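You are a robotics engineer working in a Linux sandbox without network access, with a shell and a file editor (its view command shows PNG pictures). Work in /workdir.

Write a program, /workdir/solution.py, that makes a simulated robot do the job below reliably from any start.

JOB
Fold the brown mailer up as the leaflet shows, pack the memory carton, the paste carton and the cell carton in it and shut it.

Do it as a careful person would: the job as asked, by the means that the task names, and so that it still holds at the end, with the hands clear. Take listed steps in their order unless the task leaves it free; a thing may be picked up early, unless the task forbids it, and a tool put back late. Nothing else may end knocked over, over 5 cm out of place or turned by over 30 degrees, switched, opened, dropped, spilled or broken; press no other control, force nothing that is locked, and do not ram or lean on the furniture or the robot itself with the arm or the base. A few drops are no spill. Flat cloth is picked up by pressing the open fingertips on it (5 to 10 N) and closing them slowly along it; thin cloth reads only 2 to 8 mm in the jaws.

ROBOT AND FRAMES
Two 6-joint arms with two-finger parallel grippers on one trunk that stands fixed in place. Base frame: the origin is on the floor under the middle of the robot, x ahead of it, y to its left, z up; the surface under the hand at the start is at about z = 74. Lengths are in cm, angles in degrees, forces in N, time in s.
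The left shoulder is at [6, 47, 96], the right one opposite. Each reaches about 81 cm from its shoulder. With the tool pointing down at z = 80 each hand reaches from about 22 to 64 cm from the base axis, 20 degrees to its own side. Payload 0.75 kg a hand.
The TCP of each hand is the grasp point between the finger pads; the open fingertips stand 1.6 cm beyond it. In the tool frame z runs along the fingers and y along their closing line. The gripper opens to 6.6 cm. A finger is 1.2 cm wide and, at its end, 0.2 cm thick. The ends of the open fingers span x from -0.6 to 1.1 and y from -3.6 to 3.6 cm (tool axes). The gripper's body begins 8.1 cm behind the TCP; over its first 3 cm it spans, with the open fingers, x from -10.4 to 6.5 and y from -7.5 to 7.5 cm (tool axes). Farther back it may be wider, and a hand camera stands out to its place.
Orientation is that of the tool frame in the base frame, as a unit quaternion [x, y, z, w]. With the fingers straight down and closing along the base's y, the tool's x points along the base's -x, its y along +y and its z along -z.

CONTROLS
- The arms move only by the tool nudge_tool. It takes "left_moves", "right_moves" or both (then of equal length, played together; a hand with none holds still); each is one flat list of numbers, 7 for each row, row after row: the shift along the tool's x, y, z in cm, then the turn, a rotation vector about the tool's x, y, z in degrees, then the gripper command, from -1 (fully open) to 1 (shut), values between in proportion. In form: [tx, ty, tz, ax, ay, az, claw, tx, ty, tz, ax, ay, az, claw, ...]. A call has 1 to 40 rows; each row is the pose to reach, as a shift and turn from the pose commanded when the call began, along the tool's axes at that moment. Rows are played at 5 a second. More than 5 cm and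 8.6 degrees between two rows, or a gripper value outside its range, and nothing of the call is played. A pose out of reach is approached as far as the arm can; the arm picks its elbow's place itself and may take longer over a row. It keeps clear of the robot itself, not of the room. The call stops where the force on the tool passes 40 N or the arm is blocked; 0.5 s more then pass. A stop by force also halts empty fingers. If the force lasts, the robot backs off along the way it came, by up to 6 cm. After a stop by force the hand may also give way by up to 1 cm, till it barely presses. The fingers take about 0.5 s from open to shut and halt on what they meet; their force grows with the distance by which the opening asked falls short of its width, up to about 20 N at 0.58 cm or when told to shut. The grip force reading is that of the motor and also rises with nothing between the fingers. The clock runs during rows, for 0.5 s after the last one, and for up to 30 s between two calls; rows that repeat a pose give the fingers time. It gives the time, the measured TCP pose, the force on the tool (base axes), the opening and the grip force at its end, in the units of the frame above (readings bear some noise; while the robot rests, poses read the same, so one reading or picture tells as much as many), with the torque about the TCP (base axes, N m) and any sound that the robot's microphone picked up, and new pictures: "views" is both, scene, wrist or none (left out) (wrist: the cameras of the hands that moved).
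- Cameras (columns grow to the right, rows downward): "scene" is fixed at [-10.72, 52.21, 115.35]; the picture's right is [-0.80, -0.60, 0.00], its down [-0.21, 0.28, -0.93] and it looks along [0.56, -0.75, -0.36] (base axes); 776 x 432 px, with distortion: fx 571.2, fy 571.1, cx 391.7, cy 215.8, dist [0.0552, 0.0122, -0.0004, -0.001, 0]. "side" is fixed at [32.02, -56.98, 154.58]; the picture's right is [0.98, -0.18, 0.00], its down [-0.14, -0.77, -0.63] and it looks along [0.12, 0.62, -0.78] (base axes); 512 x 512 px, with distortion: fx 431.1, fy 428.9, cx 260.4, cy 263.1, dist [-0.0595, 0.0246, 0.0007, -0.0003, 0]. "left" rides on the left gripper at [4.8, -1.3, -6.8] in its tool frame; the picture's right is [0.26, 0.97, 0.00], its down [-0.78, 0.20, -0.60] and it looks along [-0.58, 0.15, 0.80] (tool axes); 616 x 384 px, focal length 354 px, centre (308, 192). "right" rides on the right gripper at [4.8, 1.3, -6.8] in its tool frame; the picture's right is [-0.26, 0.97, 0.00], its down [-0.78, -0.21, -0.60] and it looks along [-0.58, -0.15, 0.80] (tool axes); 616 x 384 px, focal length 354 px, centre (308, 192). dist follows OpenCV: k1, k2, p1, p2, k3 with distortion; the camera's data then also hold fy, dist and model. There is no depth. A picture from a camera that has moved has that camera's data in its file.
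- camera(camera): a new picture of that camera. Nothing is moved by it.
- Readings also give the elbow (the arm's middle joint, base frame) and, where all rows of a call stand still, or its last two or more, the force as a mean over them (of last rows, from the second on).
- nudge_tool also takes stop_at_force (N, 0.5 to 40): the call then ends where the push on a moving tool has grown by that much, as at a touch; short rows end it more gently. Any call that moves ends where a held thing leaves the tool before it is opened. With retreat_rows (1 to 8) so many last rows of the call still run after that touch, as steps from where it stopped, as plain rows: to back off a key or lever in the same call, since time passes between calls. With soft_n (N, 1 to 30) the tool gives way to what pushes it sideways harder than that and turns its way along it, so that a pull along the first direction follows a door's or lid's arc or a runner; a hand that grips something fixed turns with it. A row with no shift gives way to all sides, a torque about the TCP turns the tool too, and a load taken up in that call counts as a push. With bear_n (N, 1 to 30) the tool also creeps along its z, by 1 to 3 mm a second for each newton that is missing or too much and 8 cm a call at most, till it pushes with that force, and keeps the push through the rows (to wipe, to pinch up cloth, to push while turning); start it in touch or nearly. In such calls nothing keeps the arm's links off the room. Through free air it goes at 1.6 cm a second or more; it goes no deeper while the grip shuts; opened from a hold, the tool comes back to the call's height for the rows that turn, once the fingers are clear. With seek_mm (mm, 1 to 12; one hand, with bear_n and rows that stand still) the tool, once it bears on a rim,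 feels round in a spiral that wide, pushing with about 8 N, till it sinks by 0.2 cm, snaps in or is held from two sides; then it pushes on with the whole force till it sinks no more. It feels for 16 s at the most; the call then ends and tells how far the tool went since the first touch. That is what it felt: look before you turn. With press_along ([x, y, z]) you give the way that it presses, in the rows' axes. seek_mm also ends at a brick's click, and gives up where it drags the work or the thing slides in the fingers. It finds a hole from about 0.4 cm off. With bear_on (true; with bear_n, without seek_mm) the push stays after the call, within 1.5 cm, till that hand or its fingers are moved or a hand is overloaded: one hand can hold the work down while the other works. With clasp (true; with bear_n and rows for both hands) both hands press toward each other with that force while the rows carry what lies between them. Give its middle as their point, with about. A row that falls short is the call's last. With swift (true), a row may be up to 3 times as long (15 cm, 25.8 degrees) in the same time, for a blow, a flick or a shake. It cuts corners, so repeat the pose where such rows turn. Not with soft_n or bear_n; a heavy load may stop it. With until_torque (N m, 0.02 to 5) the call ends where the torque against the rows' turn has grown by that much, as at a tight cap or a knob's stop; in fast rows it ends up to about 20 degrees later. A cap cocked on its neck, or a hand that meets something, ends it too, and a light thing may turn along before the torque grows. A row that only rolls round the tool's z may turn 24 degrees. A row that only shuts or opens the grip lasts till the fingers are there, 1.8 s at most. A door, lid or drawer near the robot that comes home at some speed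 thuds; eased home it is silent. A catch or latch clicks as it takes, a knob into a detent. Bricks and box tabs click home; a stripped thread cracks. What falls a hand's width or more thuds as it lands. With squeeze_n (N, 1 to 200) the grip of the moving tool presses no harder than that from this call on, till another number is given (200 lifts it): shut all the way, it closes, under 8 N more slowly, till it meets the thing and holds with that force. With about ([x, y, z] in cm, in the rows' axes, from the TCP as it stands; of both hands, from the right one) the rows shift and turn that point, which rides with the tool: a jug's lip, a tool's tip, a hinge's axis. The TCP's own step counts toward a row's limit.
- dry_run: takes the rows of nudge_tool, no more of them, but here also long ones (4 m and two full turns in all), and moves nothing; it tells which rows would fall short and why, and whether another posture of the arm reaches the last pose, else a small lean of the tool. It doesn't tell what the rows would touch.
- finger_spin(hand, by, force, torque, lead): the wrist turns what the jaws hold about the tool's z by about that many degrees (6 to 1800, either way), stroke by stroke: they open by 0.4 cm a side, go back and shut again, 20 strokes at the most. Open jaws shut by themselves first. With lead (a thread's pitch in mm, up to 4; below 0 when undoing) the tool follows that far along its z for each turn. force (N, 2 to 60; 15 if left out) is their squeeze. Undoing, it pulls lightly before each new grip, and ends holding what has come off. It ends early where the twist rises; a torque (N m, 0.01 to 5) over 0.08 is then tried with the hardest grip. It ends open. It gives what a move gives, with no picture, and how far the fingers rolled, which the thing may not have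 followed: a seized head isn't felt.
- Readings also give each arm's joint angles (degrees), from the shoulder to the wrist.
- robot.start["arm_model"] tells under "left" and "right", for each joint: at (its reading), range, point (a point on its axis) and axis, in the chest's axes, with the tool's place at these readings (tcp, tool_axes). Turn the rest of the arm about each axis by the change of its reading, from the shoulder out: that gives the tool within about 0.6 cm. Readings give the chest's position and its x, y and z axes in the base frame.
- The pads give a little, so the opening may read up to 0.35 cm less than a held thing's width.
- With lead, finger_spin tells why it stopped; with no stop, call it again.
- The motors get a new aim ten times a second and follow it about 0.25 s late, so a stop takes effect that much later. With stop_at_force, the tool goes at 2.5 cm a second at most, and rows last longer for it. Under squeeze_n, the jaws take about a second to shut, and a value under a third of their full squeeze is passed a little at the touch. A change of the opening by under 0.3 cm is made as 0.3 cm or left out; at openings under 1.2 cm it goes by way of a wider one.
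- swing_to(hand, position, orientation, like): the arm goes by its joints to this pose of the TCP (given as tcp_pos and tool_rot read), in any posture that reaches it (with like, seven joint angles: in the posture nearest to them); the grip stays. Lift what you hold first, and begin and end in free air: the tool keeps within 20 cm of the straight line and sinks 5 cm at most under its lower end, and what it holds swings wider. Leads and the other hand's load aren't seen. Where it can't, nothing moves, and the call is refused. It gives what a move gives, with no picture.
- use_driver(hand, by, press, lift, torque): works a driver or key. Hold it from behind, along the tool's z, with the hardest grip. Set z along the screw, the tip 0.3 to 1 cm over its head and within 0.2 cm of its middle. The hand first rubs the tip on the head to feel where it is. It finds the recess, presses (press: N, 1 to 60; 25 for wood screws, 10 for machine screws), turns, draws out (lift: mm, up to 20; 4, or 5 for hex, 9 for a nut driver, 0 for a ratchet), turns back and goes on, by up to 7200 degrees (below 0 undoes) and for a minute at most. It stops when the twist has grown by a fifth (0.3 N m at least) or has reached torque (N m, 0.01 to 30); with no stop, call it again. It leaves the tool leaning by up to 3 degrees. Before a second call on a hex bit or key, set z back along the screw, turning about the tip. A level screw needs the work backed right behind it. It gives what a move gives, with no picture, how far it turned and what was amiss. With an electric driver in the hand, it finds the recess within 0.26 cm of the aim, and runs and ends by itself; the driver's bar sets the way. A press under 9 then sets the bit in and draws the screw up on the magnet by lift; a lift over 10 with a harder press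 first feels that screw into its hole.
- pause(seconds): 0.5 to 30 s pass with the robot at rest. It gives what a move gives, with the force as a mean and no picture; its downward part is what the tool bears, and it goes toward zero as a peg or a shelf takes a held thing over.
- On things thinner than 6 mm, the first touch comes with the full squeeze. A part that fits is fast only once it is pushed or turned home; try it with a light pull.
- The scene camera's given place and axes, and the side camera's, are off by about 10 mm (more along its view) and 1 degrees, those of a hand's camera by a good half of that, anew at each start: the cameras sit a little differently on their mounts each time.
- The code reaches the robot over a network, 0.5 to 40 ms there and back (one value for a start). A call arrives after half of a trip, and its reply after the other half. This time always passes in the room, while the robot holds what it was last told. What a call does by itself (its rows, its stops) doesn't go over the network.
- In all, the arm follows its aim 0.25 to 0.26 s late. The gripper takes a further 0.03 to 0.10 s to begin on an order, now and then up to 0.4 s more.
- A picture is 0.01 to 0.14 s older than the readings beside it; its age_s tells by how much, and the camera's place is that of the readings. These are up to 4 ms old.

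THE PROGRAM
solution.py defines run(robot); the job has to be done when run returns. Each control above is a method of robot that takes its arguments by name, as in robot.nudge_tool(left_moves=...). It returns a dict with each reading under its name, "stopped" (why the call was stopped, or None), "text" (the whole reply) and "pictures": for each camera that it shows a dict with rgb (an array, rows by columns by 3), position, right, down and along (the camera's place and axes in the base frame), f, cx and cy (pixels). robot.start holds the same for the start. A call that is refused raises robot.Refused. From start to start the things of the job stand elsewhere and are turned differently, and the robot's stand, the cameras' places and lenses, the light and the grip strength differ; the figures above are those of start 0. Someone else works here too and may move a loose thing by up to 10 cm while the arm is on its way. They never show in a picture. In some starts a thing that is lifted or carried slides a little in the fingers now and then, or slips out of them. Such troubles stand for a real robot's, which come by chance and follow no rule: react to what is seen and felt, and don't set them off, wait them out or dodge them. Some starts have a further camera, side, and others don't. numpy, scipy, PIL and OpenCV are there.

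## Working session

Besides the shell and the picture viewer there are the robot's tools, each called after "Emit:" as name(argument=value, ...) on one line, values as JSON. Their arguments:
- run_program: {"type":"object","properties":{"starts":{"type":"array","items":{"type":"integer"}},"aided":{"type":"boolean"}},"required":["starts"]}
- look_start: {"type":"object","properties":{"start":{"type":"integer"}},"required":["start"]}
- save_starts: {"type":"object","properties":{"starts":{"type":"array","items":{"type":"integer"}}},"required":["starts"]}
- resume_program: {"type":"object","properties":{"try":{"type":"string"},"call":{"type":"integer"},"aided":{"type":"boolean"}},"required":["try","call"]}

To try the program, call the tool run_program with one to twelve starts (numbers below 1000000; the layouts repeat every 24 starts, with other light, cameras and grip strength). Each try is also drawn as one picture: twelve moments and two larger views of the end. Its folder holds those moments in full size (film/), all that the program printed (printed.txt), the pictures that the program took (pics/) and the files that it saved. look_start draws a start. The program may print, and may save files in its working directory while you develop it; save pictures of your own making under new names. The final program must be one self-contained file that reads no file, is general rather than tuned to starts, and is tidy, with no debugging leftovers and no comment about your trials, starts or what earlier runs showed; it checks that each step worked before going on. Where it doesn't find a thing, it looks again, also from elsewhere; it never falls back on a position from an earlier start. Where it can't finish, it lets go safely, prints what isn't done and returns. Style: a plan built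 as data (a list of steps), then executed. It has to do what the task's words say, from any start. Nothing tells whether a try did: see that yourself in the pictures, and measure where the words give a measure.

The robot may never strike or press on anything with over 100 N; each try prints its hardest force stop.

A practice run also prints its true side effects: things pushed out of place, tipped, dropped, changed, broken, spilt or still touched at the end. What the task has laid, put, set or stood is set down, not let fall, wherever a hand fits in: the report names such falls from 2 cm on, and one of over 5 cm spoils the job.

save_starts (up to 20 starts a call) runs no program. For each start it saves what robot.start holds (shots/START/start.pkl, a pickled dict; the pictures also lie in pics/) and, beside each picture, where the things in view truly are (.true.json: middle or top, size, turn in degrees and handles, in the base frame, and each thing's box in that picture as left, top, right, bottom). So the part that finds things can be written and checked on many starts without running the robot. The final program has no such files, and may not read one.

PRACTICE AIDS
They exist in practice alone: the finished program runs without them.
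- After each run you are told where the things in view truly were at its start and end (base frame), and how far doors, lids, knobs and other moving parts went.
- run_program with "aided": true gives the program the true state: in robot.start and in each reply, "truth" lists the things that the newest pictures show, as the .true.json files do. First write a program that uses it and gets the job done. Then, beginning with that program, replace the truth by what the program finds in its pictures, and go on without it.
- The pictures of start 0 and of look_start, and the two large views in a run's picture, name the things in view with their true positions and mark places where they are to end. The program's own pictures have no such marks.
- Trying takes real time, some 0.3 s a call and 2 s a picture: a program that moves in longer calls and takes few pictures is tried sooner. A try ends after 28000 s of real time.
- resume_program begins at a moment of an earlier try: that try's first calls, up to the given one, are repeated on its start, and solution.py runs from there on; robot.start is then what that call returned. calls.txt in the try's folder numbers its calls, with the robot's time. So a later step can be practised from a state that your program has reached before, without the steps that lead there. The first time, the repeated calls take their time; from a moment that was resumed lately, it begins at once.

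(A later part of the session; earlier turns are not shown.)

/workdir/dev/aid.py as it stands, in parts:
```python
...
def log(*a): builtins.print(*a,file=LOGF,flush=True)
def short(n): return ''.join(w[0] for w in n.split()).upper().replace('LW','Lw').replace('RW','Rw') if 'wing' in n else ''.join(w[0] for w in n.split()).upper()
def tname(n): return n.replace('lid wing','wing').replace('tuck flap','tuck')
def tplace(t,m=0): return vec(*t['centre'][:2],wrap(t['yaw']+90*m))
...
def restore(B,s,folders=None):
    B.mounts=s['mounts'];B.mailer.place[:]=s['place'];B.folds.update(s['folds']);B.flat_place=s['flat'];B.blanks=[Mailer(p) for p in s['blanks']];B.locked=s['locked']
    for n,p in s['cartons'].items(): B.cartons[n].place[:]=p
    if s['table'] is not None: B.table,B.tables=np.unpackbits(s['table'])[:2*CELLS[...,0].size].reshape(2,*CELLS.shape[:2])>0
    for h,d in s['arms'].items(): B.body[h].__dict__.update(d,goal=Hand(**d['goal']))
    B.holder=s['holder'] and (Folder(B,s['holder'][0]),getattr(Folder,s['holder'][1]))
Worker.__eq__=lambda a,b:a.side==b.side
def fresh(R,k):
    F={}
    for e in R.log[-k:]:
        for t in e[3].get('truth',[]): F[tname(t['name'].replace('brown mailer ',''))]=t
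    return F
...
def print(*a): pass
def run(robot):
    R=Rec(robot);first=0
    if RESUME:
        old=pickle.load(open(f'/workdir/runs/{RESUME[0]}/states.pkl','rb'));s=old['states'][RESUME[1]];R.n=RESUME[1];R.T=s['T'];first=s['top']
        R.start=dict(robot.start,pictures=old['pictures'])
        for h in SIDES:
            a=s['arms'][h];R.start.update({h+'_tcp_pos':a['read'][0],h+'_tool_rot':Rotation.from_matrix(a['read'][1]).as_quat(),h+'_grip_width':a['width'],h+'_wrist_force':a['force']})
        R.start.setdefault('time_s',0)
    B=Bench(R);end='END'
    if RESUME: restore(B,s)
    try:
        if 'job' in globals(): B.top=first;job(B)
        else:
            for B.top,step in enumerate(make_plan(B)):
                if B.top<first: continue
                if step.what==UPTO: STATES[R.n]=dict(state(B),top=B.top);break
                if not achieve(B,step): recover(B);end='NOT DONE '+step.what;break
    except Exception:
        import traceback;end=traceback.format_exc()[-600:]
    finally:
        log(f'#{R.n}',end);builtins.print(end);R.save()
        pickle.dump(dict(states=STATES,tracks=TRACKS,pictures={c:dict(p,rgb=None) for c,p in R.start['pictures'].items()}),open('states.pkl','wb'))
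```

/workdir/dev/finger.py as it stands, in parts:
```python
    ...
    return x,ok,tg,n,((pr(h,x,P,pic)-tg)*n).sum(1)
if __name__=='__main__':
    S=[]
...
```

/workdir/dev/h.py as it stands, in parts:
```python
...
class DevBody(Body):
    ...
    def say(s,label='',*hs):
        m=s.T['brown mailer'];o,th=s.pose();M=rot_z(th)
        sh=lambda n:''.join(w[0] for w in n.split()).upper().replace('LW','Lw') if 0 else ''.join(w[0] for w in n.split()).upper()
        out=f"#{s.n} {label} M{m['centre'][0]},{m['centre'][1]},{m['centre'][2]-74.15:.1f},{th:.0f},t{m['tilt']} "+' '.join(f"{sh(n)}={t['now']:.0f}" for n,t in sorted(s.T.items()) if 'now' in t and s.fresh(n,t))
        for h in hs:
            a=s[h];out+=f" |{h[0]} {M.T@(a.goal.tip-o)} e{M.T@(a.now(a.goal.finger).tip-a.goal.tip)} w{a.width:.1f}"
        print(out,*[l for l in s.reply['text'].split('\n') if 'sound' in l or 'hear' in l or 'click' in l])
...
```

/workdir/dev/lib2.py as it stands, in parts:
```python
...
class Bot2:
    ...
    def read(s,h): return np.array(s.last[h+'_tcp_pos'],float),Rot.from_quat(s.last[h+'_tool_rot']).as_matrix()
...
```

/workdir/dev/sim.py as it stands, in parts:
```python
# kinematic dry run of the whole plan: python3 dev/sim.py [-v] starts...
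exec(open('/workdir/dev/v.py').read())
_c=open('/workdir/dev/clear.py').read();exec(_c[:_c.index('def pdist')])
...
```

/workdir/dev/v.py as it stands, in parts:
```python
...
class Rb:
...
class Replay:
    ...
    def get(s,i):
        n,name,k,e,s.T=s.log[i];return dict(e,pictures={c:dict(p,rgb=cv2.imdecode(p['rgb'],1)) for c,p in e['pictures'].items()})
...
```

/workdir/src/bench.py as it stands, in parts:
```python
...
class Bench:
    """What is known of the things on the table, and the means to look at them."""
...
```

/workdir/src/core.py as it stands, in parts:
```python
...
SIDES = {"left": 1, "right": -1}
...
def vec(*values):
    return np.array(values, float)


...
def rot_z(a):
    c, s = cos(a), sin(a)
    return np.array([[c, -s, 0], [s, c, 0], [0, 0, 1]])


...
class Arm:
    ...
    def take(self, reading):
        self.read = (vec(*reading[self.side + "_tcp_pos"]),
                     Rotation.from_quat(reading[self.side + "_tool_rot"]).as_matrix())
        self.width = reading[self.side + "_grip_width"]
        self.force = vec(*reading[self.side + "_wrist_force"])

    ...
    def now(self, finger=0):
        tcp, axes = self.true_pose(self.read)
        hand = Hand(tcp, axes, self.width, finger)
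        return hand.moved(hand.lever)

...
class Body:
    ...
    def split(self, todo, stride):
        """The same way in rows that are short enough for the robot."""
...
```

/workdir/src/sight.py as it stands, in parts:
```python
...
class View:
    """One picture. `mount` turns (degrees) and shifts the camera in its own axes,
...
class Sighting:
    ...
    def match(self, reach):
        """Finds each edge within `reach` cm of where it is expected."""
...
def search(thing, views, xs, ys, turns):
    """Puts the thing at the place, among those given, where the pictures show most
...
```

```bash
cd /workdir; cut -c1-200 runs/063_start20/log.txt; cat /tmp/sim.txt | cut -c1-330
```

```text
#0 find the things
  #23 memory True [42.3,18.6,9.1,0.0,0.0,0.0] e[-0.4,-0.6,0.0,0.1] tilt0
  #23 paste True [67.1,12.6,311.1,0.0,0.0,0.0] e[-0.4,-0.6,0.0,0.1] tilt0
  #23 cell True [48.3,8.7,86.4,0.0,0.0,0.0] e[-0.4,-0.6,0.0,-1.6] tilt0
#23 move the cartons out of the way
  #26 memory True [42.3,18.5,9.1,0.0,0.0,0.0] e[-0.4,-0.7,0.0,0.1] tilt0
  #36 memory True [42.4,22.5,9.6,0.0,0.0,0.0] e[-0.4,-0.6,0.0,-0.4] tilt0
#38 move the cartons out of the way
  #41 cell True [48.2,8.7,87.6,0.0,0.0,0.0] e[-0.5,-0.6,0.0,-0.4] tilt0
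  #51 cell True [54.4,9.2,105.7,0.0,0.0,0.0] e[-0.4,-0.6,0.0,-0.3] tilt0
#53 bring the mailer to its place
  #57 t110 cpu0.7 M[34.5,-7.5,-13.0] e[-0.5,-0.6,0.3] 
  #66 t120 cpu0.9 M[41.5,-9.2,-3.0] e[-0.5,-0.5,-0.6] 
#66 measure up
#89 bend up the back ear
  #92 t154 cpu0.5 M[41.5,-9.2,-3.0] e[-0.5,-0.6,-0.6] 
  #102 t167 cpu1.8 M[41.7,-9.2,-4.0] e[-0.4,-0.5,-0.4] RBE=21 
#102 bend up the front ear
  #105 t172 cpu0.5 M[41.7,-9.2,-4.0] e[-0.4,-0.6,-0.3] 
  #115 t186 cpu1.7 M[42.1,-8.8,-6.0] e[-0.4,-0.5,0.1] RFE=20 
#115 hold the mailer
  #118 t192 cpu0.5 M[42.1,-8.8,-6.0] e[-0.4,-0.5,0.0] 
  #124 t196 cpu0.8 M[42.1,-8.8,-6.0] e[-0.4,-0.5,0.1] 
#124 lift the back wall
  #136 t215 cpu2.7 M[42.1,-8.8,-6.0] e[-0.4,-0.5,0.0] BW=26 RBE=25 
#136 lift the front wall
  #148 t240 cpu2.4 M[42.3,-8.6,-7.0] e[-0.4,-0.5,0.3] FW=24 RFE=26 
#148 hold the mailer
  #153 t251 cpu0.5 M[42.4,-8.8,-6.0] e[-0.5,-0.5,-0.7] 
  #159 t254 cpu0.8 M[42.3,-8.7,-7.0] e[-0.4,-0.4,0.3] 
#159 raise the back wall
  #170 t301 cpu2.5 M[42.1,-8.6,-7.0] e[-0.4,-0.4,-0.3] BW=82 L=1(+4) LBE=-7(+4) 
#170 let go of the mailer
#172 bring the mailer to its place
  #176 t311 cpu0.7 M[42.2,-8.7,-7.0] e[-0.5,-0.6,-0.4] RBE=-3(+24) 
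  #185 t320 cpu0.9 M[41.2,-10.4,2.0] e[-0.4,-0.5,-0.5] 
#185 hold the mailer
  #188 t323 cpu0.5 M[41.2,-10.4,2.0] e[-0.5,-0.5,-0.6] 
  #194 t327 cpu0.9 M[41.2,-10.4,2.0] e[-0.4,-0.4,-0.5] 
#194 raise the front wall
  #204 t354 cpu2.3 M[41.4,-10.3,2.0] e[-0.4,-0.5,0.1] FW=85 RFE=-3(+23) 
#204 hold the mailer
  #209 t365 cpu0.5 M[41.4,-10.4,2.0] e[-0.3,-0.3,-0.0] 
  #216 t370 cpu1.0 M[41.6,-10.3,3.0] e[-0.4,-0.5,-0.4] FW=89 BW=80 
#216 fold the left back ear in
  #226 t393 cpu2.8 M[41.7,-10.5,2.0] e[-0.4,-0.6,-0.3] BW=58 LBE=80 
#226 fold the left front ear in
  #236 t418 cpu2.8 M[41.7,-10.6,2.0] e[-0.4,-0.5,-0.2] FW=88 LFE=-2 
#236 fold the left front ear in
  #246 t443 cpu2.5 M[41.7,-10.6,2.0] e[-0.4,-0.5,-0.0] FW=88 LFE=88 
#246 hold the mailer
  #251 t454 cpu0.5 M[41.7,-10.6,2.0] e[-0.4,-0.5,0.1] FW=85 T=0(+12) 
  #258 t459 cpu0.9 M[42.2,-10.6,2.0] e[-0.5,-0.4,-0.4] FW=88 
#258 fold the right front ear in
  #268 t480 cpu2.7 M[42.1,-10.5,1.0] e[-0.4,-0.4,0.3] FW=88 RFE=94 
#268 fold the right back ear in
  #278 t504 cpu2.7 M[42.6,-10.0,4.0] e[-0.4,-0.4,0.3] BW=58 L=-0(-6) RBE=82(+4) 
#278 lift the right side
  #289 t522 cpu1.8 M[42.6,-9.8,4.0] e[-0.4,-0.3,0.2] ROW=33 
#289 set the back wall upright
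  #299 t547 cpu3.3 M[42.5,-10.0,3.0] e[-0.4,-0.3,-0.3] BW=77 L=-0 
#299 set the back wall upright
  #309 t573 cpu2.7 M[42.5,-10.0,2.0] e[-0.4,-0.4,0.4] BW=79 L=1 
#309 set the back wall upright
  #319 t597 cpu2.7 M[42.4,-10.1,2.0] e[-0.3,-0.3,-0.1] BW=79 L=1 
  #326 t606 cpu0.9 M[42.6,-10.4,2.0] e[-0.4,-0.4,0.2] 
#326 NOT DONE lock the right side wall
r0 [ 37.5 -10. ] 875s 342c 203p cpu22 lcarry:m(15,180)>[54,12,81] [clear_one/make_first/carry/carrying/pick carton left 0.0] [clear_one/make_first/carry/put_down carton left 0.0] lcarry:p(15,0)>[32,9,49] rcarry:p(15,0)>[64,-26,69] [clear_one/make_first/carry/carrying/pick carton right 0.0] lslide:c30>[50,4,1] [clear_one/make_fir
1 [ 41. -10.] 802s 310c 188p cpu20 rslide:m30>[35,9,108] [clear_one/make_first/slide/touch carton right 0.7] [clear_one/make_first/slide carton right 0.2] rcarry:m(25,0)>[54,-38,88] [clear_one/make_first/carry/carrying/pick carton right 0.0] lcarry:p(15,0)>[38,8,37] [clear_one/make_first/carry/carrying/pick carton left 0.0] rcar
2 [ 41. -10.] 808s 315c 188p cpu21 lcarry:m(15,0)>[56,15,0] [clear_one/make_first/carry/carrying/pick carton left 0.0] rcarry:p(15,0)>[66,-30,44] [clear_one/make_first/carry/carrying/pick carton right 0.0] lcarry:c(25,180)>[54,8,185] [clear_one/make_first/carry/put_down carton left 0.0] [fold_ear carton left 0.1] lcarry:m(15,0)>
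r3 [ 38.5 -11. ] 832s 337c 215p cpu21 lcarry:m(15,0)>[35,22,171] [clear_one/make_first/carry/carrying/pick carton left 0.0] [clear_one/make_first/carry/put_down carton left 0.0] lcarry:c(15,0)>[46,21,3] lcarry:m(15,0)>[32,10,211] [<genexpr>/bring/make_first/carry/carrying/pick carton left 0.0] rpack:m(15,180) lslide:p30>[54,14,4
4 [ 41. -10.] 789s 311c 188p cpu26 lcarry:m(15,180)>[54,14,95] [clear_one/make_first/carry/carrying/pick carton left 0.0] lcarry:p(15,180)>[28,9,92] lslide:c30>[48,4,69] [clear_one/make_first/slide/touch carton left 0.7] [clear_one/make_first/slide carton left 0.0] lcarry:c(25,180)>[64,14,169] [fold_ear carton left 0.5] lcarry:m
5 [ 41. -10.] 824s 321c 195p cpu27 lslide:m30>[54,14,74] [clear_one/make_first/slide/touch carton left 0.7] [clear_one/make_first/slide carton left 0.0] lcarry:m(15,180)>[56,15,94] [clear_one/make_first/carry/carrying/pick carton left 0.0] [clear_one/make_first/carry/put_down carton left 0.0] lcarry:p(15,0)>[28,9,97] lcarry:c(15
6 [ 37. -10.] 798s 322c 201p cpu78 lcarry:m(15,0)>[40,22,157] [clear_one/make_first/carry/carrying/pick carton left 0.0] [clear_one/make_first/carry/put_down carton left 0.0] lcarry:c(15,180)>[54,16,95] lcarry:m(15,0)>[35,9,197] [<genexpr>/bring/make_first/carry/carrying/pick carton left 0.0] rpack:m(15,180) lslide:p30>[42,9,21]
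7 [ 35.5 -14. ] 779s 294c 201p cpu88 rcarry:m(15,0)>[53,-50,178] [clear_one/make_first/carry/carrying/pick carton right 0.0] rcarry:p(15,0)>[66,-39,52] rcarry:c(15,0)>[66,-48,35] [clear_one/make_first/carry/put_down carton right 0.5] rpack:m(15,0) rpack:p(15,0) rpack:c(15,0) 
8 [ 38. -10.] 802s 315c 199p cpu49 lcarry:m(15,0)>[38,22,6] [clear_one/make_first/carry/carrying/pick carton left 0.0] [clear_one/make_first/carry/put_down carton left 0.0] lcarry:p(15,180)>[54,16,103] lcarry:m(15,0)>[32,10,46] [<genexpr>/bring/make_first/carry/carrying/pick carton left 0.0] rpack:m(15,0) lcarry:p(15,180)>[38,8,
9 [ 41. -10.] 778s 298c 190p cpu36 rcarry:m(8,180)>[30,-42,129] [clear_one/make_first/carry/carrying/pick carton right 0.0] rcarry:p(35,0)>[54,-46,59] [clear_one/make_first/carry/leave carton right 0.3] lcarry:c(15,180)>[54,10,88] [clear_one/make_first/carry/carrying/pick carton left 0.0] [clear_one/make_first/carry/put_down car
10 [ 41. -10.] 551s 211c 160p cpu27 lcarry:p(15,180)>[41,6,28] [clear_one/make_first/carry/carrying/pick carton left 0.0] rcarry:p(25,0)>[68,-28,48] [clear_one/make_first/carry/carrying/pick carton right 0.5] lcarry:c(15,180)>[54,15,71] [fold_ear carton left 0.5] FAILED pack the memory carton Trouble with 'bring the memory carto
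11 [ 39. -10.] 792s 299c 208p cpu22 rcarry:m(15,0)>[29,-44,178] [clear_one/make_first/carry/carrying/pick carton right 0.0] rcarry:p(15,0)>[36,-51,81] rcarry:c(15,0)>[66,-42,-46] rpack:m(15,0) rpack:p(15,0) rpack:c(15,0) 
12 [ 41. -10.] 752s 303c 164p cpu24 lcarry:m(15,0)>[62,18,-7] [clear_one/make_first/carry/carrying/pick carton left 0.0] lcarry:p(35,180)>[58,8,172] [clear_one/make_first/carry/travel carton left 0.4] [clear_one/make_first/carry/put_down carton left 0.0] [clear_one/make_first/carry/leave carton left 0.3] lcarry:c(15,0)>[28,8,96]
13 [ 38. -10.] 876s 338c 207p cpu28 lcarry:m(25,180)>[24,18,51] [clear_one/make_first/carry/carrying/pick carton left 0.0] rcarry:p(35,0)>[70,-22,49] [clear_one/make_first/carry/carrying/pick carton right 0.3] [clear_one/make_first/carry/leave carton right 0.3] lcarry:c(45,180)>[62,3,130] [clear_one/make_first/carry/leave carton
14 [ 41. -10.] 495s 186c 145p cpu26 lcarry:p(15,0)>[58,15,12] [clear_one/make_first/carry/carrying/pick carton left 0.0] [clear_one/make_first/carry/put_down carton left 0.5] rcarry:c(45,0)>[70,-27,44] [clear_one/make_first/carry/carrying/pick carton right 0.4] [clear_one/make_first/carry/leave carton right 0.1] FAILED pack the 
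r15 [ 41. -10.] 818s 313c 199p cpu27 lslide:m40>[52,3,167] [clear_one/make_first/slide/touch carton left 0.3] [clear_one/make_first/slide carton left 0.0] lcarry:m(25,180)>[47,0,87] [clear_one/make_first/carry/carrying/pick carton left 0.0] [clear_one/make_first/carry/put_down carton left 0.0] rcarry:m(15,0)>[59,-48,-13] [clear_
16 [ 41. -10.] 772s 305c 198p cpu23 lcarry:p(15,0)>[29,20,77] [clear_one/make_first/carry/carrying/pick carton left 0.0] [clear_one/make_first/carry/put_down carton left 0.6] lcarry:m(15,0)>[35,9,94] [<genexpr>/bring/make_first/carry/carrying/pick carton left 0.0] rpack:m(15,0) lcarry:p(15,0)>[29,12,97] rpack:p(15,0) lcarry:c(15
17 [ 41. -10.] 772s 294c 184p cpu24 lcarry:m(15,180)>[59,16,186] [clear_one/make_first/carry/carrying/pick carton left 0.0] lcarry:p(15,180)>[28,10,87] rcarry:c(15,0)>[56,-38,45] [clear_one/make_first/carry/carrying/pick carton right 0.0] lcarry:m(15,180)>[38,8,206] [<genexpr>/bring/make_first/carry/carrying/pick carton left 0.0
18 [ 38.5 -11. ] 853s 330c 219p cpu38 rcarry:m(15,0)>[65,-32,65] [clear_one/make_first/carry/carrying/pick carton right 0.0] rcarry:p(25,0)>[64,-40,-10] [clear_one/make_first/carry/put_down carton right 0.6] rslide:c30>[52,-8,105] [clear_one/make_first/slide/touch carton right 0.6] [clear_one/make_first/slide carton right 0.6] r
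19 [ 37. -12.] 850s 336c 219p cpu31 lcarry:m(15,180)>[56,9,116] [clear_one/make_first/carry/carrying/pick carton left 0.0] [clear_one/make_first/carry/put_down carton left 0.0] lcarry:p(15,0)>[59,18,3] rcarry:c(15,0)>[59,-42,48] [clear_one/make_first/carry/carrying/pick carton right 0.0] lcarry:m(15,180)>[38,8,76] [<genexpr>/bri
20 [ 41. -10.] 788s 303c 186p cpu24 lcarry:m(15,0)>[42,22,9] [clear_one/make_first/carry/carrying/pick carton left 0.0] [clear_one/make_first/carry/put_down carton left 0.0] lcarry:c(15,180)>[54,9,107] lcarry:m(15,0)>[35,9,29] [<genexpr>/bring/make_first/carry/carrying/pick carton left 0.0] rpack:m(15,0) lcarry:p(45,180)>[40,6,1
r21 [ 36.5 -11. ] 789s 320c 181p cpu34 rcarry:m(15,180)>[28,-48,-33] [clear_one/make_first/carry/carrying/pick carton right 0.0] lcarry:p(35,180)>[59,4,161] [clear_one/make_first/carry/carrying/pick carton left 0.3] [clear_one/make_first/carry/travel carton left 0.6] [clear_one/make_first/carry/leave carton left 0.3] rcarry:c(45
22 [ 41. -10.] 838s 322c 206p cpu29 lcarry:m(25,0)>[47,0,8] [clear_one/make_first/carry/carrying/pick carton left 0.0] [clear_one/make_first/carry/put_down carton left 0.0] rcarry:m(15,0)>[64,-40,68] [clear_one/make_first/carry/carrying/pick carton right 0.0] lcarry:p(15,180)>[42,4,189] rcarry:p(25,180)>[36,-46,149] rpack:m(15,0
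23 [ 35.5 -10. ] 810s 310c 203p cpu23 rcarry:m(15,180)>[59,-36,90] [clear_one/make_first/carry/carrying/pick carton right 0.0] lcarry:p(25,180)>[59,8,169] [clear_one/make_first/carry/carrying/pick carton left 0.5] rcarry:c(25,0)>[65,-44,56] rpack:m(15,0) lcarry:p(25,180)>[40,6,189] [<genexpr>/bring/make_first/carry/carrying/pick

real	6m35.405s
user	8m39.991s
sys	0m37.852s
```

```bash
cd /workdir; cat > dev/lg.sh <<'E'
#!/bin/bash
# lg.sh run_glob [from-call]: compact log
for d in /workdir/runs/$1; do echo "== $(basename $d)"; python3 - "$d/log.txt" "${2:-0}" "${3:-9999}" <<'P'
import sys,re
o='';last=None
for l in open(sys.argv[1]):
    m=re.match(r'\s*#(\d+)',l)
    if m and not int(sys.argv[2])<=int(m[1])<=int(sys.argv[3]): continue
    l=l.rstrip()
    if l.startswith('#'): o+='\n'+l.replace(' the ',' ').replace('mailer','M')+':';continue
    l=re.sub(r' t\d+ cpu[\d.]+','',l).strip().replace(',0.0,0.0,0.0]',']').replace(' tilt0','').replace(' True','')
    m=re.search(r' M\[(.*?)\] e\[(.*?)\]',l)
    if m:
        p,e=[[float(x) for x in g.split(',')] for g in m.groups()];s=''
        if not last or max(abs(p[0]-last[0][0]),abs(p[1]-last[0][1]),abs(p[2]-last[0][2])/4)>.55: s+=f' M[{m[1]}]';last=[p,last and last[1]]
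        if not last[1] or max(abs(e[0]-last[1][0]),abs(e[1]-last[1][1]),abs(e[2])/6)>.25: s+=f' e[{m[2]}]';last[1]=last[1] or e
        l=l.replace(m[0],s)
    if re.fullmatch(r'#\d+',l): continue
    o+=' '+l
print(o.strip())
P
done
E
chmod +x dev/lg.sh; dev/lg.sh '063_start[039]'
```

```text
== 063_start0
#0 find things: #23 memory [50.2,12.7,20.7] e[-0.2,-0.1,0.0,-0.3] #23 paste [37.4,14.4,9.1] e[-0.2,-0.0,0.0,0.1] #23 cell [56.6,-0.2,0.7] e[-0.4,-0.1,0.0,-1.3]
#23 move cartons out of way: #26 memory [50.1,12.6,20.9] e[-0.3,-0.2,0.0,-0.1] #37 memory [54.5,12.2,80.8] e[-0.4,-0.2,0.0,-0.2]
#39 move cartons out of way: #42 paste [37.3,14.3,9.0] e[-0.3,-0.1,0.0,-0.0] #52 paste [32.1,8.9,49.7] e[-0.2,-0.0,0.0,-0.3]
#54 move cartons out of way: #57 paste [32.3,9.1,49.8] e[-0.0,0.2,0.0,-0.2] #68 paste [63.2,-27.0,50.0] e[-0.4,0.1,0.0,0.0]
#70 move cartons out of way: #73 cell [56.6,-0.2,1.0] e[-0.4,-0.1,0.0,-1.0] #80 cell [50.0,3.0,1.5] e[-0.3,-0.0,0.0,-0.5]
#82 move cartons out of way: #85 cell [50.0,2.9,2.2] e[-0.3,-0.1,0.0,0.2] #95 cell [63.3,16.5,2.0] e[-0.3,-0.2,0.0,0.0]
#97 bring M to its place: #101 M[33.9,-15.0,-15.0] e[-0.5,0.1,-0.6] #110 M[37.5,-11.2,-6.0]
#110 bring M to its place: #123 M[37.3,-11.0,0.0]
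#123 measure up:
#146 bend up back ear: #159 RBE=19
#159 bend up front ear: #172 M[38.2,-10.0,-2.0] RFE=3
#172 bend up front ear: #185 RFE=17(+4)
#185 hold M:
#194 lift back wall: #206 BW=26 RBE=26
#206 lift front wall: #218 M[38.8,-9.6,-3.0] e[-0.2,0.1,-0.5] FW=23 RFE=26
#218 hold M: #229 e[-0.2,0.2,-0.6]
#229 raise back wall: #240 BW=85 L=1 LBE=-7(+6)
#240 let go of M:
#242 bring M to its place: #246 RBE=-3(+28) #255 M[41.4,-9.9,-2.0]
#255 hold M: #258 BW=82
#264 raise front wall: #274 FW=85
#274 hold M: #279 RFE=-3(+24) #286 FW=88
#286 fold left back ear in: #296 M[42.2,-10.7,-3.0] BW=85 LBE=?(13)
#296 fold left back ear in: #306 BW=64 LBE=97(+4)
#306 fold left front ear in: #316 FW=88 LFE=96
#316 hold M: #321 e[-0.2,-0.2,-0.4] FW=85 #328 FW=89
#328 fold right front ear in: #338 e[-0.2,0.2,-0.5] FW=88 RFE=94
#338 fold right back ear in: #348 M[42.6,-10.0,1.0] BW=64 RBE=84(+3)
#348 lift right side: #359 ROW=31
#359 set back wall upright: #369 e[-0.2,0.2,-0.6] BW=86 L=0
#369 roll right side wall over: #386 BW=83 RFE=85(+6) ROW=?(10) RWT=?(81) RIW=?(100)
#386 lift right side: #397 ROW=?(22) RIW=17(+84)
#397 roll right side wall over: #414 M[41.8,-10.6,-3.0] RFE=78(+6) RBE=72(+6) ROW=?(16) RWT=?(90) RIW=17(+80)
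#414 lift right side: #425 BW=78 RFE=86(-8) RBE=80(-7) ROW=?(21)
#425 set back wall upright: #435 BW=86 L=1
#435 roll right side wall over: #452 M[41.0,-10.9,-5.0] e[-0.2,0.2,-0.5] BW=82 ROW=?(12) RWT=?(88) RIW=?(95) #459 M[42.0,-10.6,-2.0] ROW=13 RWT=4(+83) RIW=17(+78)
#459 NOT DONE lock right side wall:
== 063_start3
#0 find things: #23 memory [35.3,18.7,90.6] e[0.1,-0.1,0.0,0.6] #23 paste [58.5,9.4,45.6] e[-0.0,0.2,0.0,0.6] #23 cell [46.2,19.9,202.8] e[0.2,-0.0,0.0,-0.2]
#23 move cartons out of way: #26 memory [35.3,18.7,90.8] e[0.1,-0.1,0.0,0.8] #36 memory [34.8,22.6,170.3] e[-0.0,-0.1,0.0,0.3]
#38 move cartons out of way: #41 cell [46.1,19.9,203.5] e[0.1,-0.0,0.0,0.5] #51 cell [45.6,20.9,181.8] e[0.0,0.0,0.0,0.8]
#53 bring M to its place: #57 M[41.8,-16.0,-147.0] e[0.2,0.2,0.1] #66 M[38.7,-10.5,-104.0]
#66 bring M to its place: #79 M[39.2,-10.0,-62.0]
#79 bring M to its place: #92 M[38.1,-10.4,-14.0]
#92 bring M to its place: #105 M[38.4,-10.9,0.0]
#105 measure up:
#128 bend up back ear: #141 RBE=18
#141 bend up front ear: #154 M[39.1,-10.5,-1.0] RFE=17
#154 hold M:
#163 lift back wall: #175 BW=26 RBE=26
#175 lift front wall: #187 FW=19 RFE=26
#187 hold M:
#198 raise back wall: #209 BW=86(-3) L=3(+5) LBE=-9(+5)
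#209 let go of M:
#211 bring M to its place: #215 M[39.1,-10.6,-4.0] e[0.1,-0.1,0.7] RBE=-3(+24) #224 M[41.4,-9.8,-3.0]
#224 hold M:
#233 raise front wall: #243 FW=82 RFE=4(+15)
#243 hold M: #248 e[0.3,0.5,0.2] #255 FW=89 BW=82
#255 fold left back ear in: #265 M[41.3,-9.6,0.0] BW=65 LBE=91
#265 fold left front ear in: #275 FW=89 LFE=100
#275 hold M: #280 e[0.3,-0.1,-0.0] FW=82 #287 FW=87
#287 fold right front ear in: #297 FW=87 RFE=100
#297 fold right back ear in: #307 BW=65 RBE=89
#307 lift right side: #318 ROW=30
#318 set back wall upright: #328 BW=86 L=3
#328 roll right side wall over: #330 stopped in row 3 (right hand): the force on the tool passed its limit at 40 N (the readings are from after the #330 FAILED stopped in row 3 (right hand): the force on the tool passed its limit at 40 N (the readings are from after the stop); the commanded pose is now the measured one #338 M[37.4,-4.2,5.0] e[4.5,-4.9,-6.5] tilt69 FW=67(+15) BW=69(+25) ROW=14(+14) RWT=6(-3) RIW=8(-5) the mailer isn't where it should be
#338 bring M to its place: #341 e[2.3,0.6,-3.5] tilt69 ROW=14(-6) the mailer isn't where it should be #344 FAILED the front wall isn't between the fingers #351 M[38.0,-4.2,5.0] e[2.1,0.1,-1.1] tilt75 FW=71 the mailer isn't where it should be
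#351 bring M to its place: #354 e[-0.1,-2.0,2.8] tilt75 BW=75 the mailer isn't where it should be #357 FAILED the front wall isn't between the fingers #364 e[2.3,-0.2,-1.0] tilt77 the mailer isn't where it should be
#364 bring M to its place: #367 e[-0.2,-1.6,2.5] tilt77 the mailer isn't where it should be #370 FAILED the front wall isn't between the fingers #377 e[2.5,-0.0,-1.4] tilt77 FW=72(+10) the mailer isn't where it should be
#377 bring M to its place: #380 e[-0.1,-1.1,-0.3] tilt77 the mailer isn't where it should be #383 FAILED the front wall isn't between the fingers #390 e[2.6,-0.0,-0.9] tilt77 FW=72(+10) the mailer isn't where it should be
#390 bring M to its place: #393 e[-0.0,-1.4,1.0] tilt77 the mailer isn't where it should be #396 FAILED the front wall isn't between the fingers #403 M[38.7,-4.1,5.0] e[-2.5,0.9,-7.3] tilt84 the mailer isn't where it should be
#403 bring M to its place: #406 e[-0.2,-1.8,1.2] tilt84 L=2(+5) the mailer isn't where it should be #409 FAILED the front wall isn't between the fingers #416 e[-1.6,-0.3,-1.4] tilt89 the mailer isn't where it should be
#416 bring M to its place: #419 e[-0.3,-2.0,-0.2] tilt89 the mailer isn't where it should be #422 FAILED the front wall isn't between the fingers #429 M[39.6,-4.1,3.0] e[-1.1,-0.3,-0.5] tilt88 the mailer isn't where it should be
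#429 bring M to its place: #432 e[-0.8,-0.7,-2.4] tilt88 BW=88(-9) the mailer isn't where it should be #435 FAILED the front wall isn't between the fingers #442 e[-0.4,-0.3,-1.1] tilt88 the mailer isn't where it should be
#442 bring M to its place: #445 e[-0.2,-1.3,-0.7] tilt88 the mailer isn't where it should be #448 FAILED the front wall isn't between the fingers #455 M[40.4,-4.5,1.0] e[0.3,-0.4,-0.5] tilt89 the mailer isn't where it should be #461 e[0.3,-1.1,-0.3] tilt89 the mailer isn't where it should be
#461 NOT DONE lock right side wall:
== 063_start9
#0 find things: #23 memory [30.1,1.4,68.1] e[0.0,-0.2,0.0,0.1] #23 paste [41.4,2.4,239.0] e[-0.0,-0.2,0.0,-0.0] #23 cell [50.3,9.5,67.7] e[-0.1,-0.3,0.0,0.7]
#23 move cartons out of way: #26 memory [30.1,1.7,68.1] e[-0.0,0.1,0.0,0.1] #36 memory [30.5,-41.9,127.5] e[-0.3,-0.0,0.0,-0.5]
#38 move cartons out of way: #41 paste [41.5,2.6,238.7] e[0.1,-0.0,0.0,-0.3] #51 paste [54.4,-46.7,239.9] e[-0.3,-0.1,0.0,-0.1]
#53 move cartons out of way: #56 cell [50.3,9.5,66.8] e[-0.1,-0.3,0.0,-0.2] #66 cell [54.4,10.9,87.0] e[-0.1,-0.2,0.0,0.0]
#68 bring M to its place: #71 M[45.4,-26.7,-7.0] e[-0.2,-0.0,-0.4] #80 M[41.9,-12.4,-8.0]
#80 bring M to its place: #93 M[41.0,-10.0,-2.0]
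#93 measure up:
#116 bend up back ear: #129 RBE=16
#129 bend up front ear: #142 RFE=2
#142 bend up front ear: #155 M[41.5,-8.8,-1.0] RFE=2
#155 bend up front ear: #168 RFE=2
#174 NOT DONE bend up front ear:
```

```bash
cd /workdir; cat > dev/d.py <<'E'
# d.py run from to [side]: per-call details in the mailer's frame
exec(open('/workdir/dev/v.py').read())
_a=open('/workdir/dev/aid.py').read();exec(_a[_a.index('def short'):_a.index('Worker.__eq__')])
def load(run):
    R=Replay(run);S=pickle.load(open(f'/workdir/runs/{run}/states.pkl','rb'));return R,S
def bench_at(R,S,s,n):
    st=dict(R.get(0),pictures=S['pictures'])
    for h in SIDES:
        a=s['arms'][h];st.update({h+'_tcp_pos':a['read'][0],h+'_tool_rot':Rotation.from_matrix(a['read'][1]).as_quat(),h+'_grip_width':a['width'],h+'_wrist_force':a['force']})
    B=Bench(Rb(st));restore(B,pickle.loads(pickle.dumps(s)));return B
def views_at(R,B,n,k):
    i=[e[0] for e in R.log].index(n);V=[]
    for j in range(i-k+1,i+1):
        for c,p in R.get(j)['pictures'].items(): V.append(View(c,p,B.body,B.mounts[c]))
    return V
def details(run,a,b,sides=None):
    R,S=load(run);tr=[t for t in S['tracks'] if 'creases' in t and 'brown mailer' in t['F']];t=min(tr,key=lambda t:abs(t['n']-a));B=bench_at(R,S,t['state'],a)
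    g=np.median([u['place'][:2]-u['F']['brown mailer']['centre'][:2] for u in sorted(tr,key=lambda t:abs(t['n']-a))[:5]],0);said={}
    for n,name,k,e,T in R.log:
        if not a<=n<=b or name=='camera': continue
        m=T['brown mailer'];p=tplace(m,1);o=vec(*p[:2]+g,74);M=rot_z(p[2]);s=f"#{n} M{p[0]:.1f},{p[1]:.1f},{p[2]:.0f}"+(f",t{m['tilt']}" if m['tilt'] else '')
        for c,v in T.items():
            if 'now' in v and abs(said.get(c,0)-v['now'])>1.5: said[c]=v['now'];s+=f" {short(tname(c))}={v['now']:.0f}"
        for h in SIDES:
            if h+'_moves' in k or sides and h[0] in sides:
                A=B.body[h];A.take(e);s+=f" |{h[0]}{len(k.get(h+'_moves',[]))//7} w{A.width:.1f} "+' '.join(str((M.T@(A.now(f).tip-o)).round(1).tolist()).replace(' ','') for f in((1,-1) if A.width>.5 else(0,)))+f" F{(M.T@A.force).round().astype(int).tolist()}".replace(', ',',')
        print(s,*[l for l in e['text'].split('\n') if 'hear' in l],str(e['stopped'] or '')[:60])
if __name__=='__main__' and len(sys.argv)>3 and sys.argv[0].endswith('d.py'): details(sys.argv[1],int(sys.argv[2]),int(sys.argv[3]),*sys.argv[4:])
E
python3 dev/d.py 063_start9 116 152; echo; python3 dev/d.py 063_start0 160 183; echo;  python3 dev/d.py 063_start3 142 152
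```

```text
#117 M41.0,-10.0,-2 |r15 w6.6 [8.2,-8.1,6.3] [8.3,-14.7,5.9] F[-7,-5,1] 
#120 M41.0,-10.0,-2 |r2 w6.6 [8.0,-8.2,1.7] [8.1,-14.8,1.5] F[-2,-2,4] 
#121 M41.0,-10.0,-2 |r7 w6.6 [8.1,-8.3,0.3] [8.1,-14.9,0.0] F[0,0,15] 
#122 M41.2,-10.0,-2 |r7 w4.8 [7.9,-8.3,0.3] [8.0,-13.1,0.1] F[-6,-4,14] 
#123 M41.2,-10.0,-2 RBE=44 |r7 w4.4 [8.1,-8.3,0.4] [8.0,-11.6,3.3] F[-6,-8,20] 
#124 M41.2,-9.8,-2 RBE=16 |r5 w6.6 [8.0,-8.7,5.6] [8.0,-13.3,10.3] F[4,5,-6] 
#125 M41.2,-9.8,-2 |r17 w6.6 [-5.4,-19.2,19.2] [-1.0,-23.5,16.8] F[10,2,-1] 
#130 M41.2,-9.8,-2 |r15 w6.6 [-7.6,-8.1,6.2] [-7.6,-14.7,5.9] F[-5,-5,2] 
#133 M41.2,-9.8,-2 |r2 w6.6 [-7.7,-8.2,1.9] [-7.7,-14.8,1.6] F[2,1,4] 
#134 M41.2,-9.8,-2 |r7 w6.6 [-7.8,-8.4,0.2] [-7.7,-15.0,-0.0] F[-1,-1,17] 
#135 M41.2,-9.8,-2 |r7 w4.6 [-7.7,-8.4,0.2] [-7.6,-13.0,0.0] F[-4,-2,12] 
#136 M41.1,-9.9,-2 RFE=2 |r7 w2.8 [-7.7,-8.5,0.3] [-7.7,-10.5,2.2] F[-3,-7,6] 
#137 M41.5,-9.5,-2 |r5 w6.6 [-7.8,-8.6,6.0] [-7.8,-13.3,10.6] F[3,8,-5] 
#138 M41.5,-9.5,-2 |r19 w6.6 [-5.8,-19.5,19.2] [-1.4,-23.8,16.8] F[9,1,-2] 
#143 M41.5,-9.5,-2 |r15 w6.6 [-7.5,-8.1,6.2] [-7.5,-14.7,5.9] F[-5,-5,4] 
#146 M41.5,-9.5,-2 |r2 w6.6 [-7.7,-8.3,1.8] [-7.7,-14.9,1.6] F[2,1,4] 
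#147 M41.5,-9.5,-2 RFE=0 |r7 w6.5 [-7.8,-8.5,0.2] [-7.7,-15.1,-0.0] F[0,0,18] 
#148 M41.6,-9.5,-2 |r7 w4.4 [-7.8,-8.6,0.2] [-7.7,-13.0,0.1] F[-2,-1,13] 
#149 M41.3,-9.9,-2 RFE=2 |r7 w1.9 [-7.7,-8.6,0.4] [-7.8,-10.0,1.7] F[-5,-8,3] 
#150 M41.5,-8.8,-1 |r5 w6.6 [-7.6,-8.7,6.1] [-7.7,-13.4,10.7] F[3,6,-6] 
#151 M41.5,-8.8,-1 |r19 w6.6 [-6.1,-20.0,19.2] [-1.7,-24.4,16.8] F[9,2,-1] 

#160 M37.5,-10.9,-1 RBE=19 |r15 w6.6 [-7.6,-8.2,6.2] [-7.6,-14.8,5.8] F[0,0,4] 
#163 M37.5,-10.9,-1 |r2 w6.6 [-7.8,-8.1,2.0] [-7.7,-14.7,1.6] F[-1,0,3] 
#164 M37.5,-10.9,-1 |r7 w6.6 [-8.0,-8.6,0.1] [-7.9,-15.2,-0.1] F[-1,0,9] 
#165 M37.7,-10.8,-1 |r7 w4.4 [-8.0,-8.7,0.1] [-7.9,-13.1,-0.0] F[-2,-2,5] 
#166 M37.8,-10.7,-2 RFE=3 |r7 w2.7 [-8.3,-9.0,0.4] [-8.2,-10.9,2.2] F[-4,-7,3] 
#167 M38.2,-10.0,-2 |r5 w6.6 [-8.2,-9.2,6.1] [-8.1,-13.9,10.7] F[0,1,-5] 
#168 M38.2,-10.0,-2 |r19 w6.6 [-2.5,-19.0,19.2] [1.9,-23.2,16.7] F[8,1,-1] 
#173 M38.2,-10.0,-2 |r15 w6.6 [-7.8,-8.2,6.4] [-7.8,-14.8,6.1] F[2,1,5] 
#176 M38.2,-10.0,-2 |r2 w6.6 [-8.0,-8.1,2.0] [-8.0,-14.7,1.7] F[-1,-1,4] 
#177 M38.2,-10.0,-2 |r7 w6.6 [-8.1,-8.5,0.1] [-8.0,-15.1,-0.1] F[1,1,12] 
#178 M38.4,-10.0,-2 RFE=1 |r7 w4.5 [-8.1,-8.6,0.1] [-8.0,-13.1,-0.1] F[-5,-4,8] 
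#179 M38.6,-9.9,-2 RFE=46 |r7 w4.4 [-8.2,-8.4,0.2] [-8.2,-11.7,3.2] F[-4,-11,15] 
#180 M38.7,-9.6,-3 RFE=17 |r5 w6.6 [-8.0,-8.8,6.1] [-7.9,-13.5,10.7] F[1,1,-6] 
#181 M38.7,-9.6,-3 |r19 w6.6 [-2.7,-19.3,19.3] [1.7,-23.5,16.8] F[7,2,-2] 

#142 M38.6,-10.8,0 RBE=18 |r15 w6.6 [-8.3,-8.1,6.3] [-8.2,-14.7,6.0] F[1,2,4] 
#145 M38.6,-10.8,0 |r2 w6.6 [-8.5,-8.1,2.0] [-8.5,-14.7,1.6] F[0,1,4] 
#146 M38.6,-10.8,0 |r7 w6.6 [-8.6,-8.4,0.2] [-8.5,-15.0,-0.1] F[-3,-2,16] 
#147 M38.7,-10.9,0 |r7 w4.4 [-8.5,-8.5,0.2] [-8.4,-12.9,0.0] F[-6,-5,9] 
#148 M38.9,-11.0,-1 RFE=45 |r7 w4.4 [-8.5,-8.2,0.3] [-8.5,-11.5,3.3] F[-6,-13,17] 
#149 M39.1,-10.5,-1 RFE=17 |r5 w6.6 [-8.4,-8.7,6.1] [-8.3,-13.4,10.7] F[1,1,-6] 
#150 M39.1,-10.5,-1 |r19 w6.6 [-4.2,-18.4,19.2] [0.1,-22.8,16.7] F[10,3,-1] 
```

```bash
cd /workdir; python3 dev/d.py 063_start0 369 383; echo; python3 dev/d.py 063_start3 326 334;  python3 dev/d.py 063_start20 289 297
```

```text
#370 M42.6,-9.9,1 FW=89 ROW=30 RFE=94 BW=86 RBE=84 LFE=96 LBE=97 |r8 w0.0 [-0.6,-20.2,9.0] F[-5,0,3] 
#371 M42.8,-9.6,2 ROW=-0 RWT=15 RIW=21 |r3 w0.0 [-0.3,-20.9,4.0] F[-9,-13,12] 
#372 M42.8,-9.6,2 ROW=12 RWT=1 |r9 w0.0 [-1.5,-7.7,10.3] F[1,0,-5] 
#373 M42.8,-9.7,2 RIW=15 |r5 w6.0 [-1.1,-4.8,5.7] [-0.6,-10.5,4.2] F[-7,-4,3] 
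#374 M42.8,-9.7,2 |r3 w4.4 [-0.6,-6.2,3.2] [-0.5,-10.6,2.8] F[-5,-6,3] 
#375 M42.8,-9.7,2 RFE=92 |r3 w2.9 [-0.1,-8.1,2.1] [-0.3,-11.0,2.4] F[-5,-6,4] 
#376 M42.8,-9.7,2 RFE=80 |r4 w0.3 [-0.1,-9.4,2.2] F[2,2,4] 
#377 M42.1,-10.3,-1 RFE=85 BW=84 |r7 w0.3 [-0.1,-8.8,2.2] F[6,17,-12] 
#378 M42.3,-10.2,0 FW=87 RFE=92 |r2 w0.2 [-0.1,-8.3,2.4] F[-8,-7,1] 
#379 M42.3,-10.2,0 |r4 w0.2 [-0.1,-8.3,2.4] F[-5,-4,1] 
#380 M42.1,-10.2,-1 FW=92 RFE=85 |r7 w0.3 [-0.3,-8.8,0.5] F[5,3,11] 
#381 M42.1,-10.3,-1 FW=90 |r10 w3.0 [-2.2,-6.8,11.9] [-2.1,-9.8,11.9] F[2,0,-7] 
#382 M42.1,-10.3,-1 |r19 w6.6 [-6.8,-18.7,19.3] [-2.6,-23.0,16.8] F[9,1,-1] 

#329 M41.0,-9.5,-2 RBE=89 RIW=2 ROW=31 RWT=3 RFE=100 BW=86 L=3 FW=88 LBE=91 LFE=100 |r10 w0.0 [-1.1,-20.2,9.3] F[2,-1,4] 
#330 M41.2,-9.3,-1 RIW=17 ROW=3 RWT=14 |r3 w0.0 [-1.0,-20.7,4.3] F[1,-2,-2] stopped in row 3 (right hand): the force on the tool passed 
#331 M41.4,-9.3,-1 RIW=8 RWT=6 BW=84 |r7 w0.0 [-1.5,-21.6,12.8] F[-1,1,-7] 
#332 M41.3,-9.3,-1 |r11 w6.5 [-6.7,-19.7,19.5] [-2.4,-23.9,17.1] F[0,0,-6] 
#333 M37.7,-7.8,-1,t50 BW=75 FW=56 |l7 w0.9 [-1.5,2.8,12.2] [-2.4,2.8,12.2] F[9,-11,-5] 
#334 M37.4,-4.2,5,t69 ROW=14 FW=67 |l11 w6.6 [2.7,17.0,16.8] [-1.9,12.9,19.2] F[9,-9,-2] 
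#290 M42.6,-9.8,4 BW=58 FW=89 ROW=33 RBE=82 RFE=93 LBE=80 LFE=88 |r36 w5.0 [11.8,-16.2,10.1] [7.6,-14.4,12.2] F[-10,0,3] 
#291 M42.5,-10.0,3 BW=62 ROW=42 RWT=4 |r6 w5.0 [10.9,-5.9,7.1] [6.7,-4.1,9.2] F[13,1,-7] 
#292 M42.5,-10.0,3,t2 BW=89 FW=91 ROW=33 RWT=1 Rw=-10 |r7 w5.0 [5.2,-5.5,8.3] [0.2,-5.7,8.2] F[11,1,-8] 
#293 M42.5,-10.0,3,t2 
#294 M42.5,-9.9,3 BW=77 FW=89 Rw=-1 |r8 w5.0 [8.9,-15.1,8.5] [3.9,-14.8,8.9] F[8,0,-6] 
#295 M42.5,-10.0,3 |r31 w6.6 [-8.3,-18.0,19.3] [-4.3,-22.6,16.8] F[11,1,-1] 
```

```bash
cd /workdir; grep -n "^def " dev/ops.py | tr '\n' ' ' | cut -c1-1500; echo; awk '/^def roll2/,/^def [a-z]*[^l2]\(/' dev/ops.py | head -40 | cut -c1-260; python3 dev/d.py 063_start20 216 236; python3 dev/d.py 063_start0 286 296
```

```text
2:def sub(F,p,ang=0,m=1): 5:def here(b,s=1): return Fr(*b.pose(),s) 6:def scoop(b,h,G,L,top=44,approach=True,m=.6): 18:def pinch(b,h,G,L,a0,t=20): 26:def hold(b,h,G,p,R,F=9): 28:def unhold(b,h,up=3): b.move(**{h:[b[h].goal.raised(.7),b[h].goal.raised(up)]}) 29:def steer(b,target,F=9,span=11,centre=(1.5,0)): 40:def turned(g,p,v): 42:def take(b,h,G,L,a0,t=40,w=2.4): 51:def ride(g,F,G): 54:def at(x,y,th,s=1): return Fr(vec(x,y,74),th,s) 55:def blend(a,c,u,s=1): return at(*(vec(*a)*(1-u)+vec(*c)*u),s) 56:def pose3(b): o,th=b.pose();return (o[0],o[1],th) 57:def forkpose(F,a,r,y,w,t=60,z=0,az=-90,cam=0): return F((5.15+r*cos(a),y,.15+r*sin(a)+z),aim(az,t,cam+az+90)@rot_z(a),w) 58:def look(b,label,*cams): 61:def facing(z,n): 64:def padpose(F,a,r,y,w,t=65,z=0,az=-90,lid=0,off=0,f=0): 66:def backwall(b,p1,p2,r=18.,y=3.5): 78:def drag(b,p2): 81:def backwall2(b,r=18.,y=3.5): 85:def frontwall(b,y=6.5): 97:def scoop2(b,h,name,x,L,lean=0,top=44,y=-.4): 108:def earlift(b,h,ear,wall,x,pre,a0=16,t=40,L=4.55,top=65): 119:def park(b,h): 121:def backsweep(b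,r=18.,y=3.5,top=149): 127:def frontpose(F,a,y=5,f=0,off=0,t=22,cam=180): 130:def frontsweep(b,top=143): 137:def earpose(F,end,a,r=3.,z=2.8,t=48,f=0,cam=180,cx=5.8,off=.55): 139:def earfold(b,h,end,top=145): 145:def chain(al,ph,s,out=0): 149:def rollpose(F,al,ph,x=-1.5,lean=18,f=2.5,w=None,t=None,shut=False,s=4.4): 156:def roll(b,h,a0=18): 165:def upright(b,h,end,y=5,top=95): 168:def edgelift(b,h,x=-2.5,t=20,top=55,N=4,down=2): 176:def backpos

#217 M41.6,-10.3,3 BW=80 FW=89 RBE=-3 RFE=-3 LBE=-7 |l8 w0.0 [8.3,16.0,7.1] F[-7,5,4] 
#218 M41.6,-10.3,3 |l3 w0.0 [7.6,12.5,3.1] F[-8,6,4] 
#219 M41.7,-10.5,2 BW=44 LBE=136 |l13 w0.0 [6.2,7.2,3.1] F[-8,9,6] 
#220 M41.7,-10.5,2 
#221 M41.7,-10.5,2 BW=58 LBE=80 |l17 w0.0 [2.2,16.7,12.5] F[8,-6,-6] 
#222 M41.7,-10.5,2 |l13 w6.6 [-1.3,24.5,16.8] [-5.6,20.1,19.2] F[3,-3,-5] 
#227 M41.7,-10.5,2 |l12 w0.0 [-6.9,16.1,7.2] F[2,0,3] 
#228 M41.7,-10.5,2 |l3 w0.0 [-6.5,12.6,3.1] F[-5,5,4] 
#229 M41.7,-10.6,2 LFE=-10 |l13 w0.0 [-3.7,6.5,3.1] F[-4,8,6] 
#230 M41.7,-10.6,2 
#231 M41.7,-10.6,2 LFE=-2 |l16 w0.0 [-2.3,16.7,12.5] F[7,-6,-6] 
#232 M41.7,-10.6,2 |l13 w6.6 [-1.2,24.5,16.6] [-5.5,20.2,19.0] F[2,-2,-6] 
#287 M41.9,-9.9,0 FW=88 RFE=-3 BW=81 RBE=-3 LBE=-7 |l8 w0.0 [8.0,15.5,7.0] F[-10,6,4] 
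#288 M41.8,-9.9,0 |l3 w0.0 [7.5,11.9,2.9] F[-10,6,6] 
#289 M42.6,-11.0,-6,t2 FW=89 BW=90 LBE=24 Lw=5 |l13 w0.0 [6.3,9.8,3.1] F[-10,13,6] 
#290 M42.6,-11.1,-7,t2 
#291 M42.1,-10.7,-3 BW=85 LBE=14 Lw=1 |l17 w0.0 [1.3,16.7,12.5] F[10,-7,-7] 
#292 M42.2,-10.7,-3 |l12 w6.6 [-3.9,23.8,16.6] [-7.8,19.1,19.0] F[0,1,-6] 
```

```bash
cd /workdir; grep -n "^def " dev/ops.py | cut -d'(' -f1 | tr '\n' ' '; echo; sed -n '/^def roll3/,/^def /p;/^def earfold[23]/,/^def /p' dev/ops.py | cut -c1-330 | head -40
```

```text
2:def sub 5:def here 6:def scoop 18:def pinch 26:def hold 28:def unhold 29:def steer 40:def turned 42:def take 51:def ride 54:def at 55:def blend 56:def pose3 57:def forkpose 58:def look 61:def facing 64:def padpose 66:def backwall 78:def drag 81:def backwall2 85:def frontwall 97:def scoop2 108:def earlift 119:def park 121:def backsweep 127:def frontpose 130:def frontsweep 137:def earpose 139:def earfold 145:def chain 149:def rollpose 156:def roll 165:def upright 168:def edgelift 176:def backpose 179:def backsweep 184:def frontsweep 189:def floorhold 191:def floorhold 193:def wallpose 194:def wallpinch 197:def unpinch 199:def earpose 202:def earfold 207:def upright 211:def earpose 214:def earfold 219:def backpose 223:def backsweep 228:def backpose 231:def backsweep 237:def edgelift 246:def chain 249:def rollpose 255:def roll 264:def lowfork 267:def upright 271:def seat 273:def letgo 275:def reroll 281:def earfold 287:def roll 295:def toppress 300:def rollpose 306:def seat 309:def finish 314:def lidpt 317:def tuckpose 318:def tuckfold 323:def toppose 324:def tophold 326:def wingpose 329:def wingfold 333:def cornerpose 336:def lidpose 338:def shut 346:def shut 
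```

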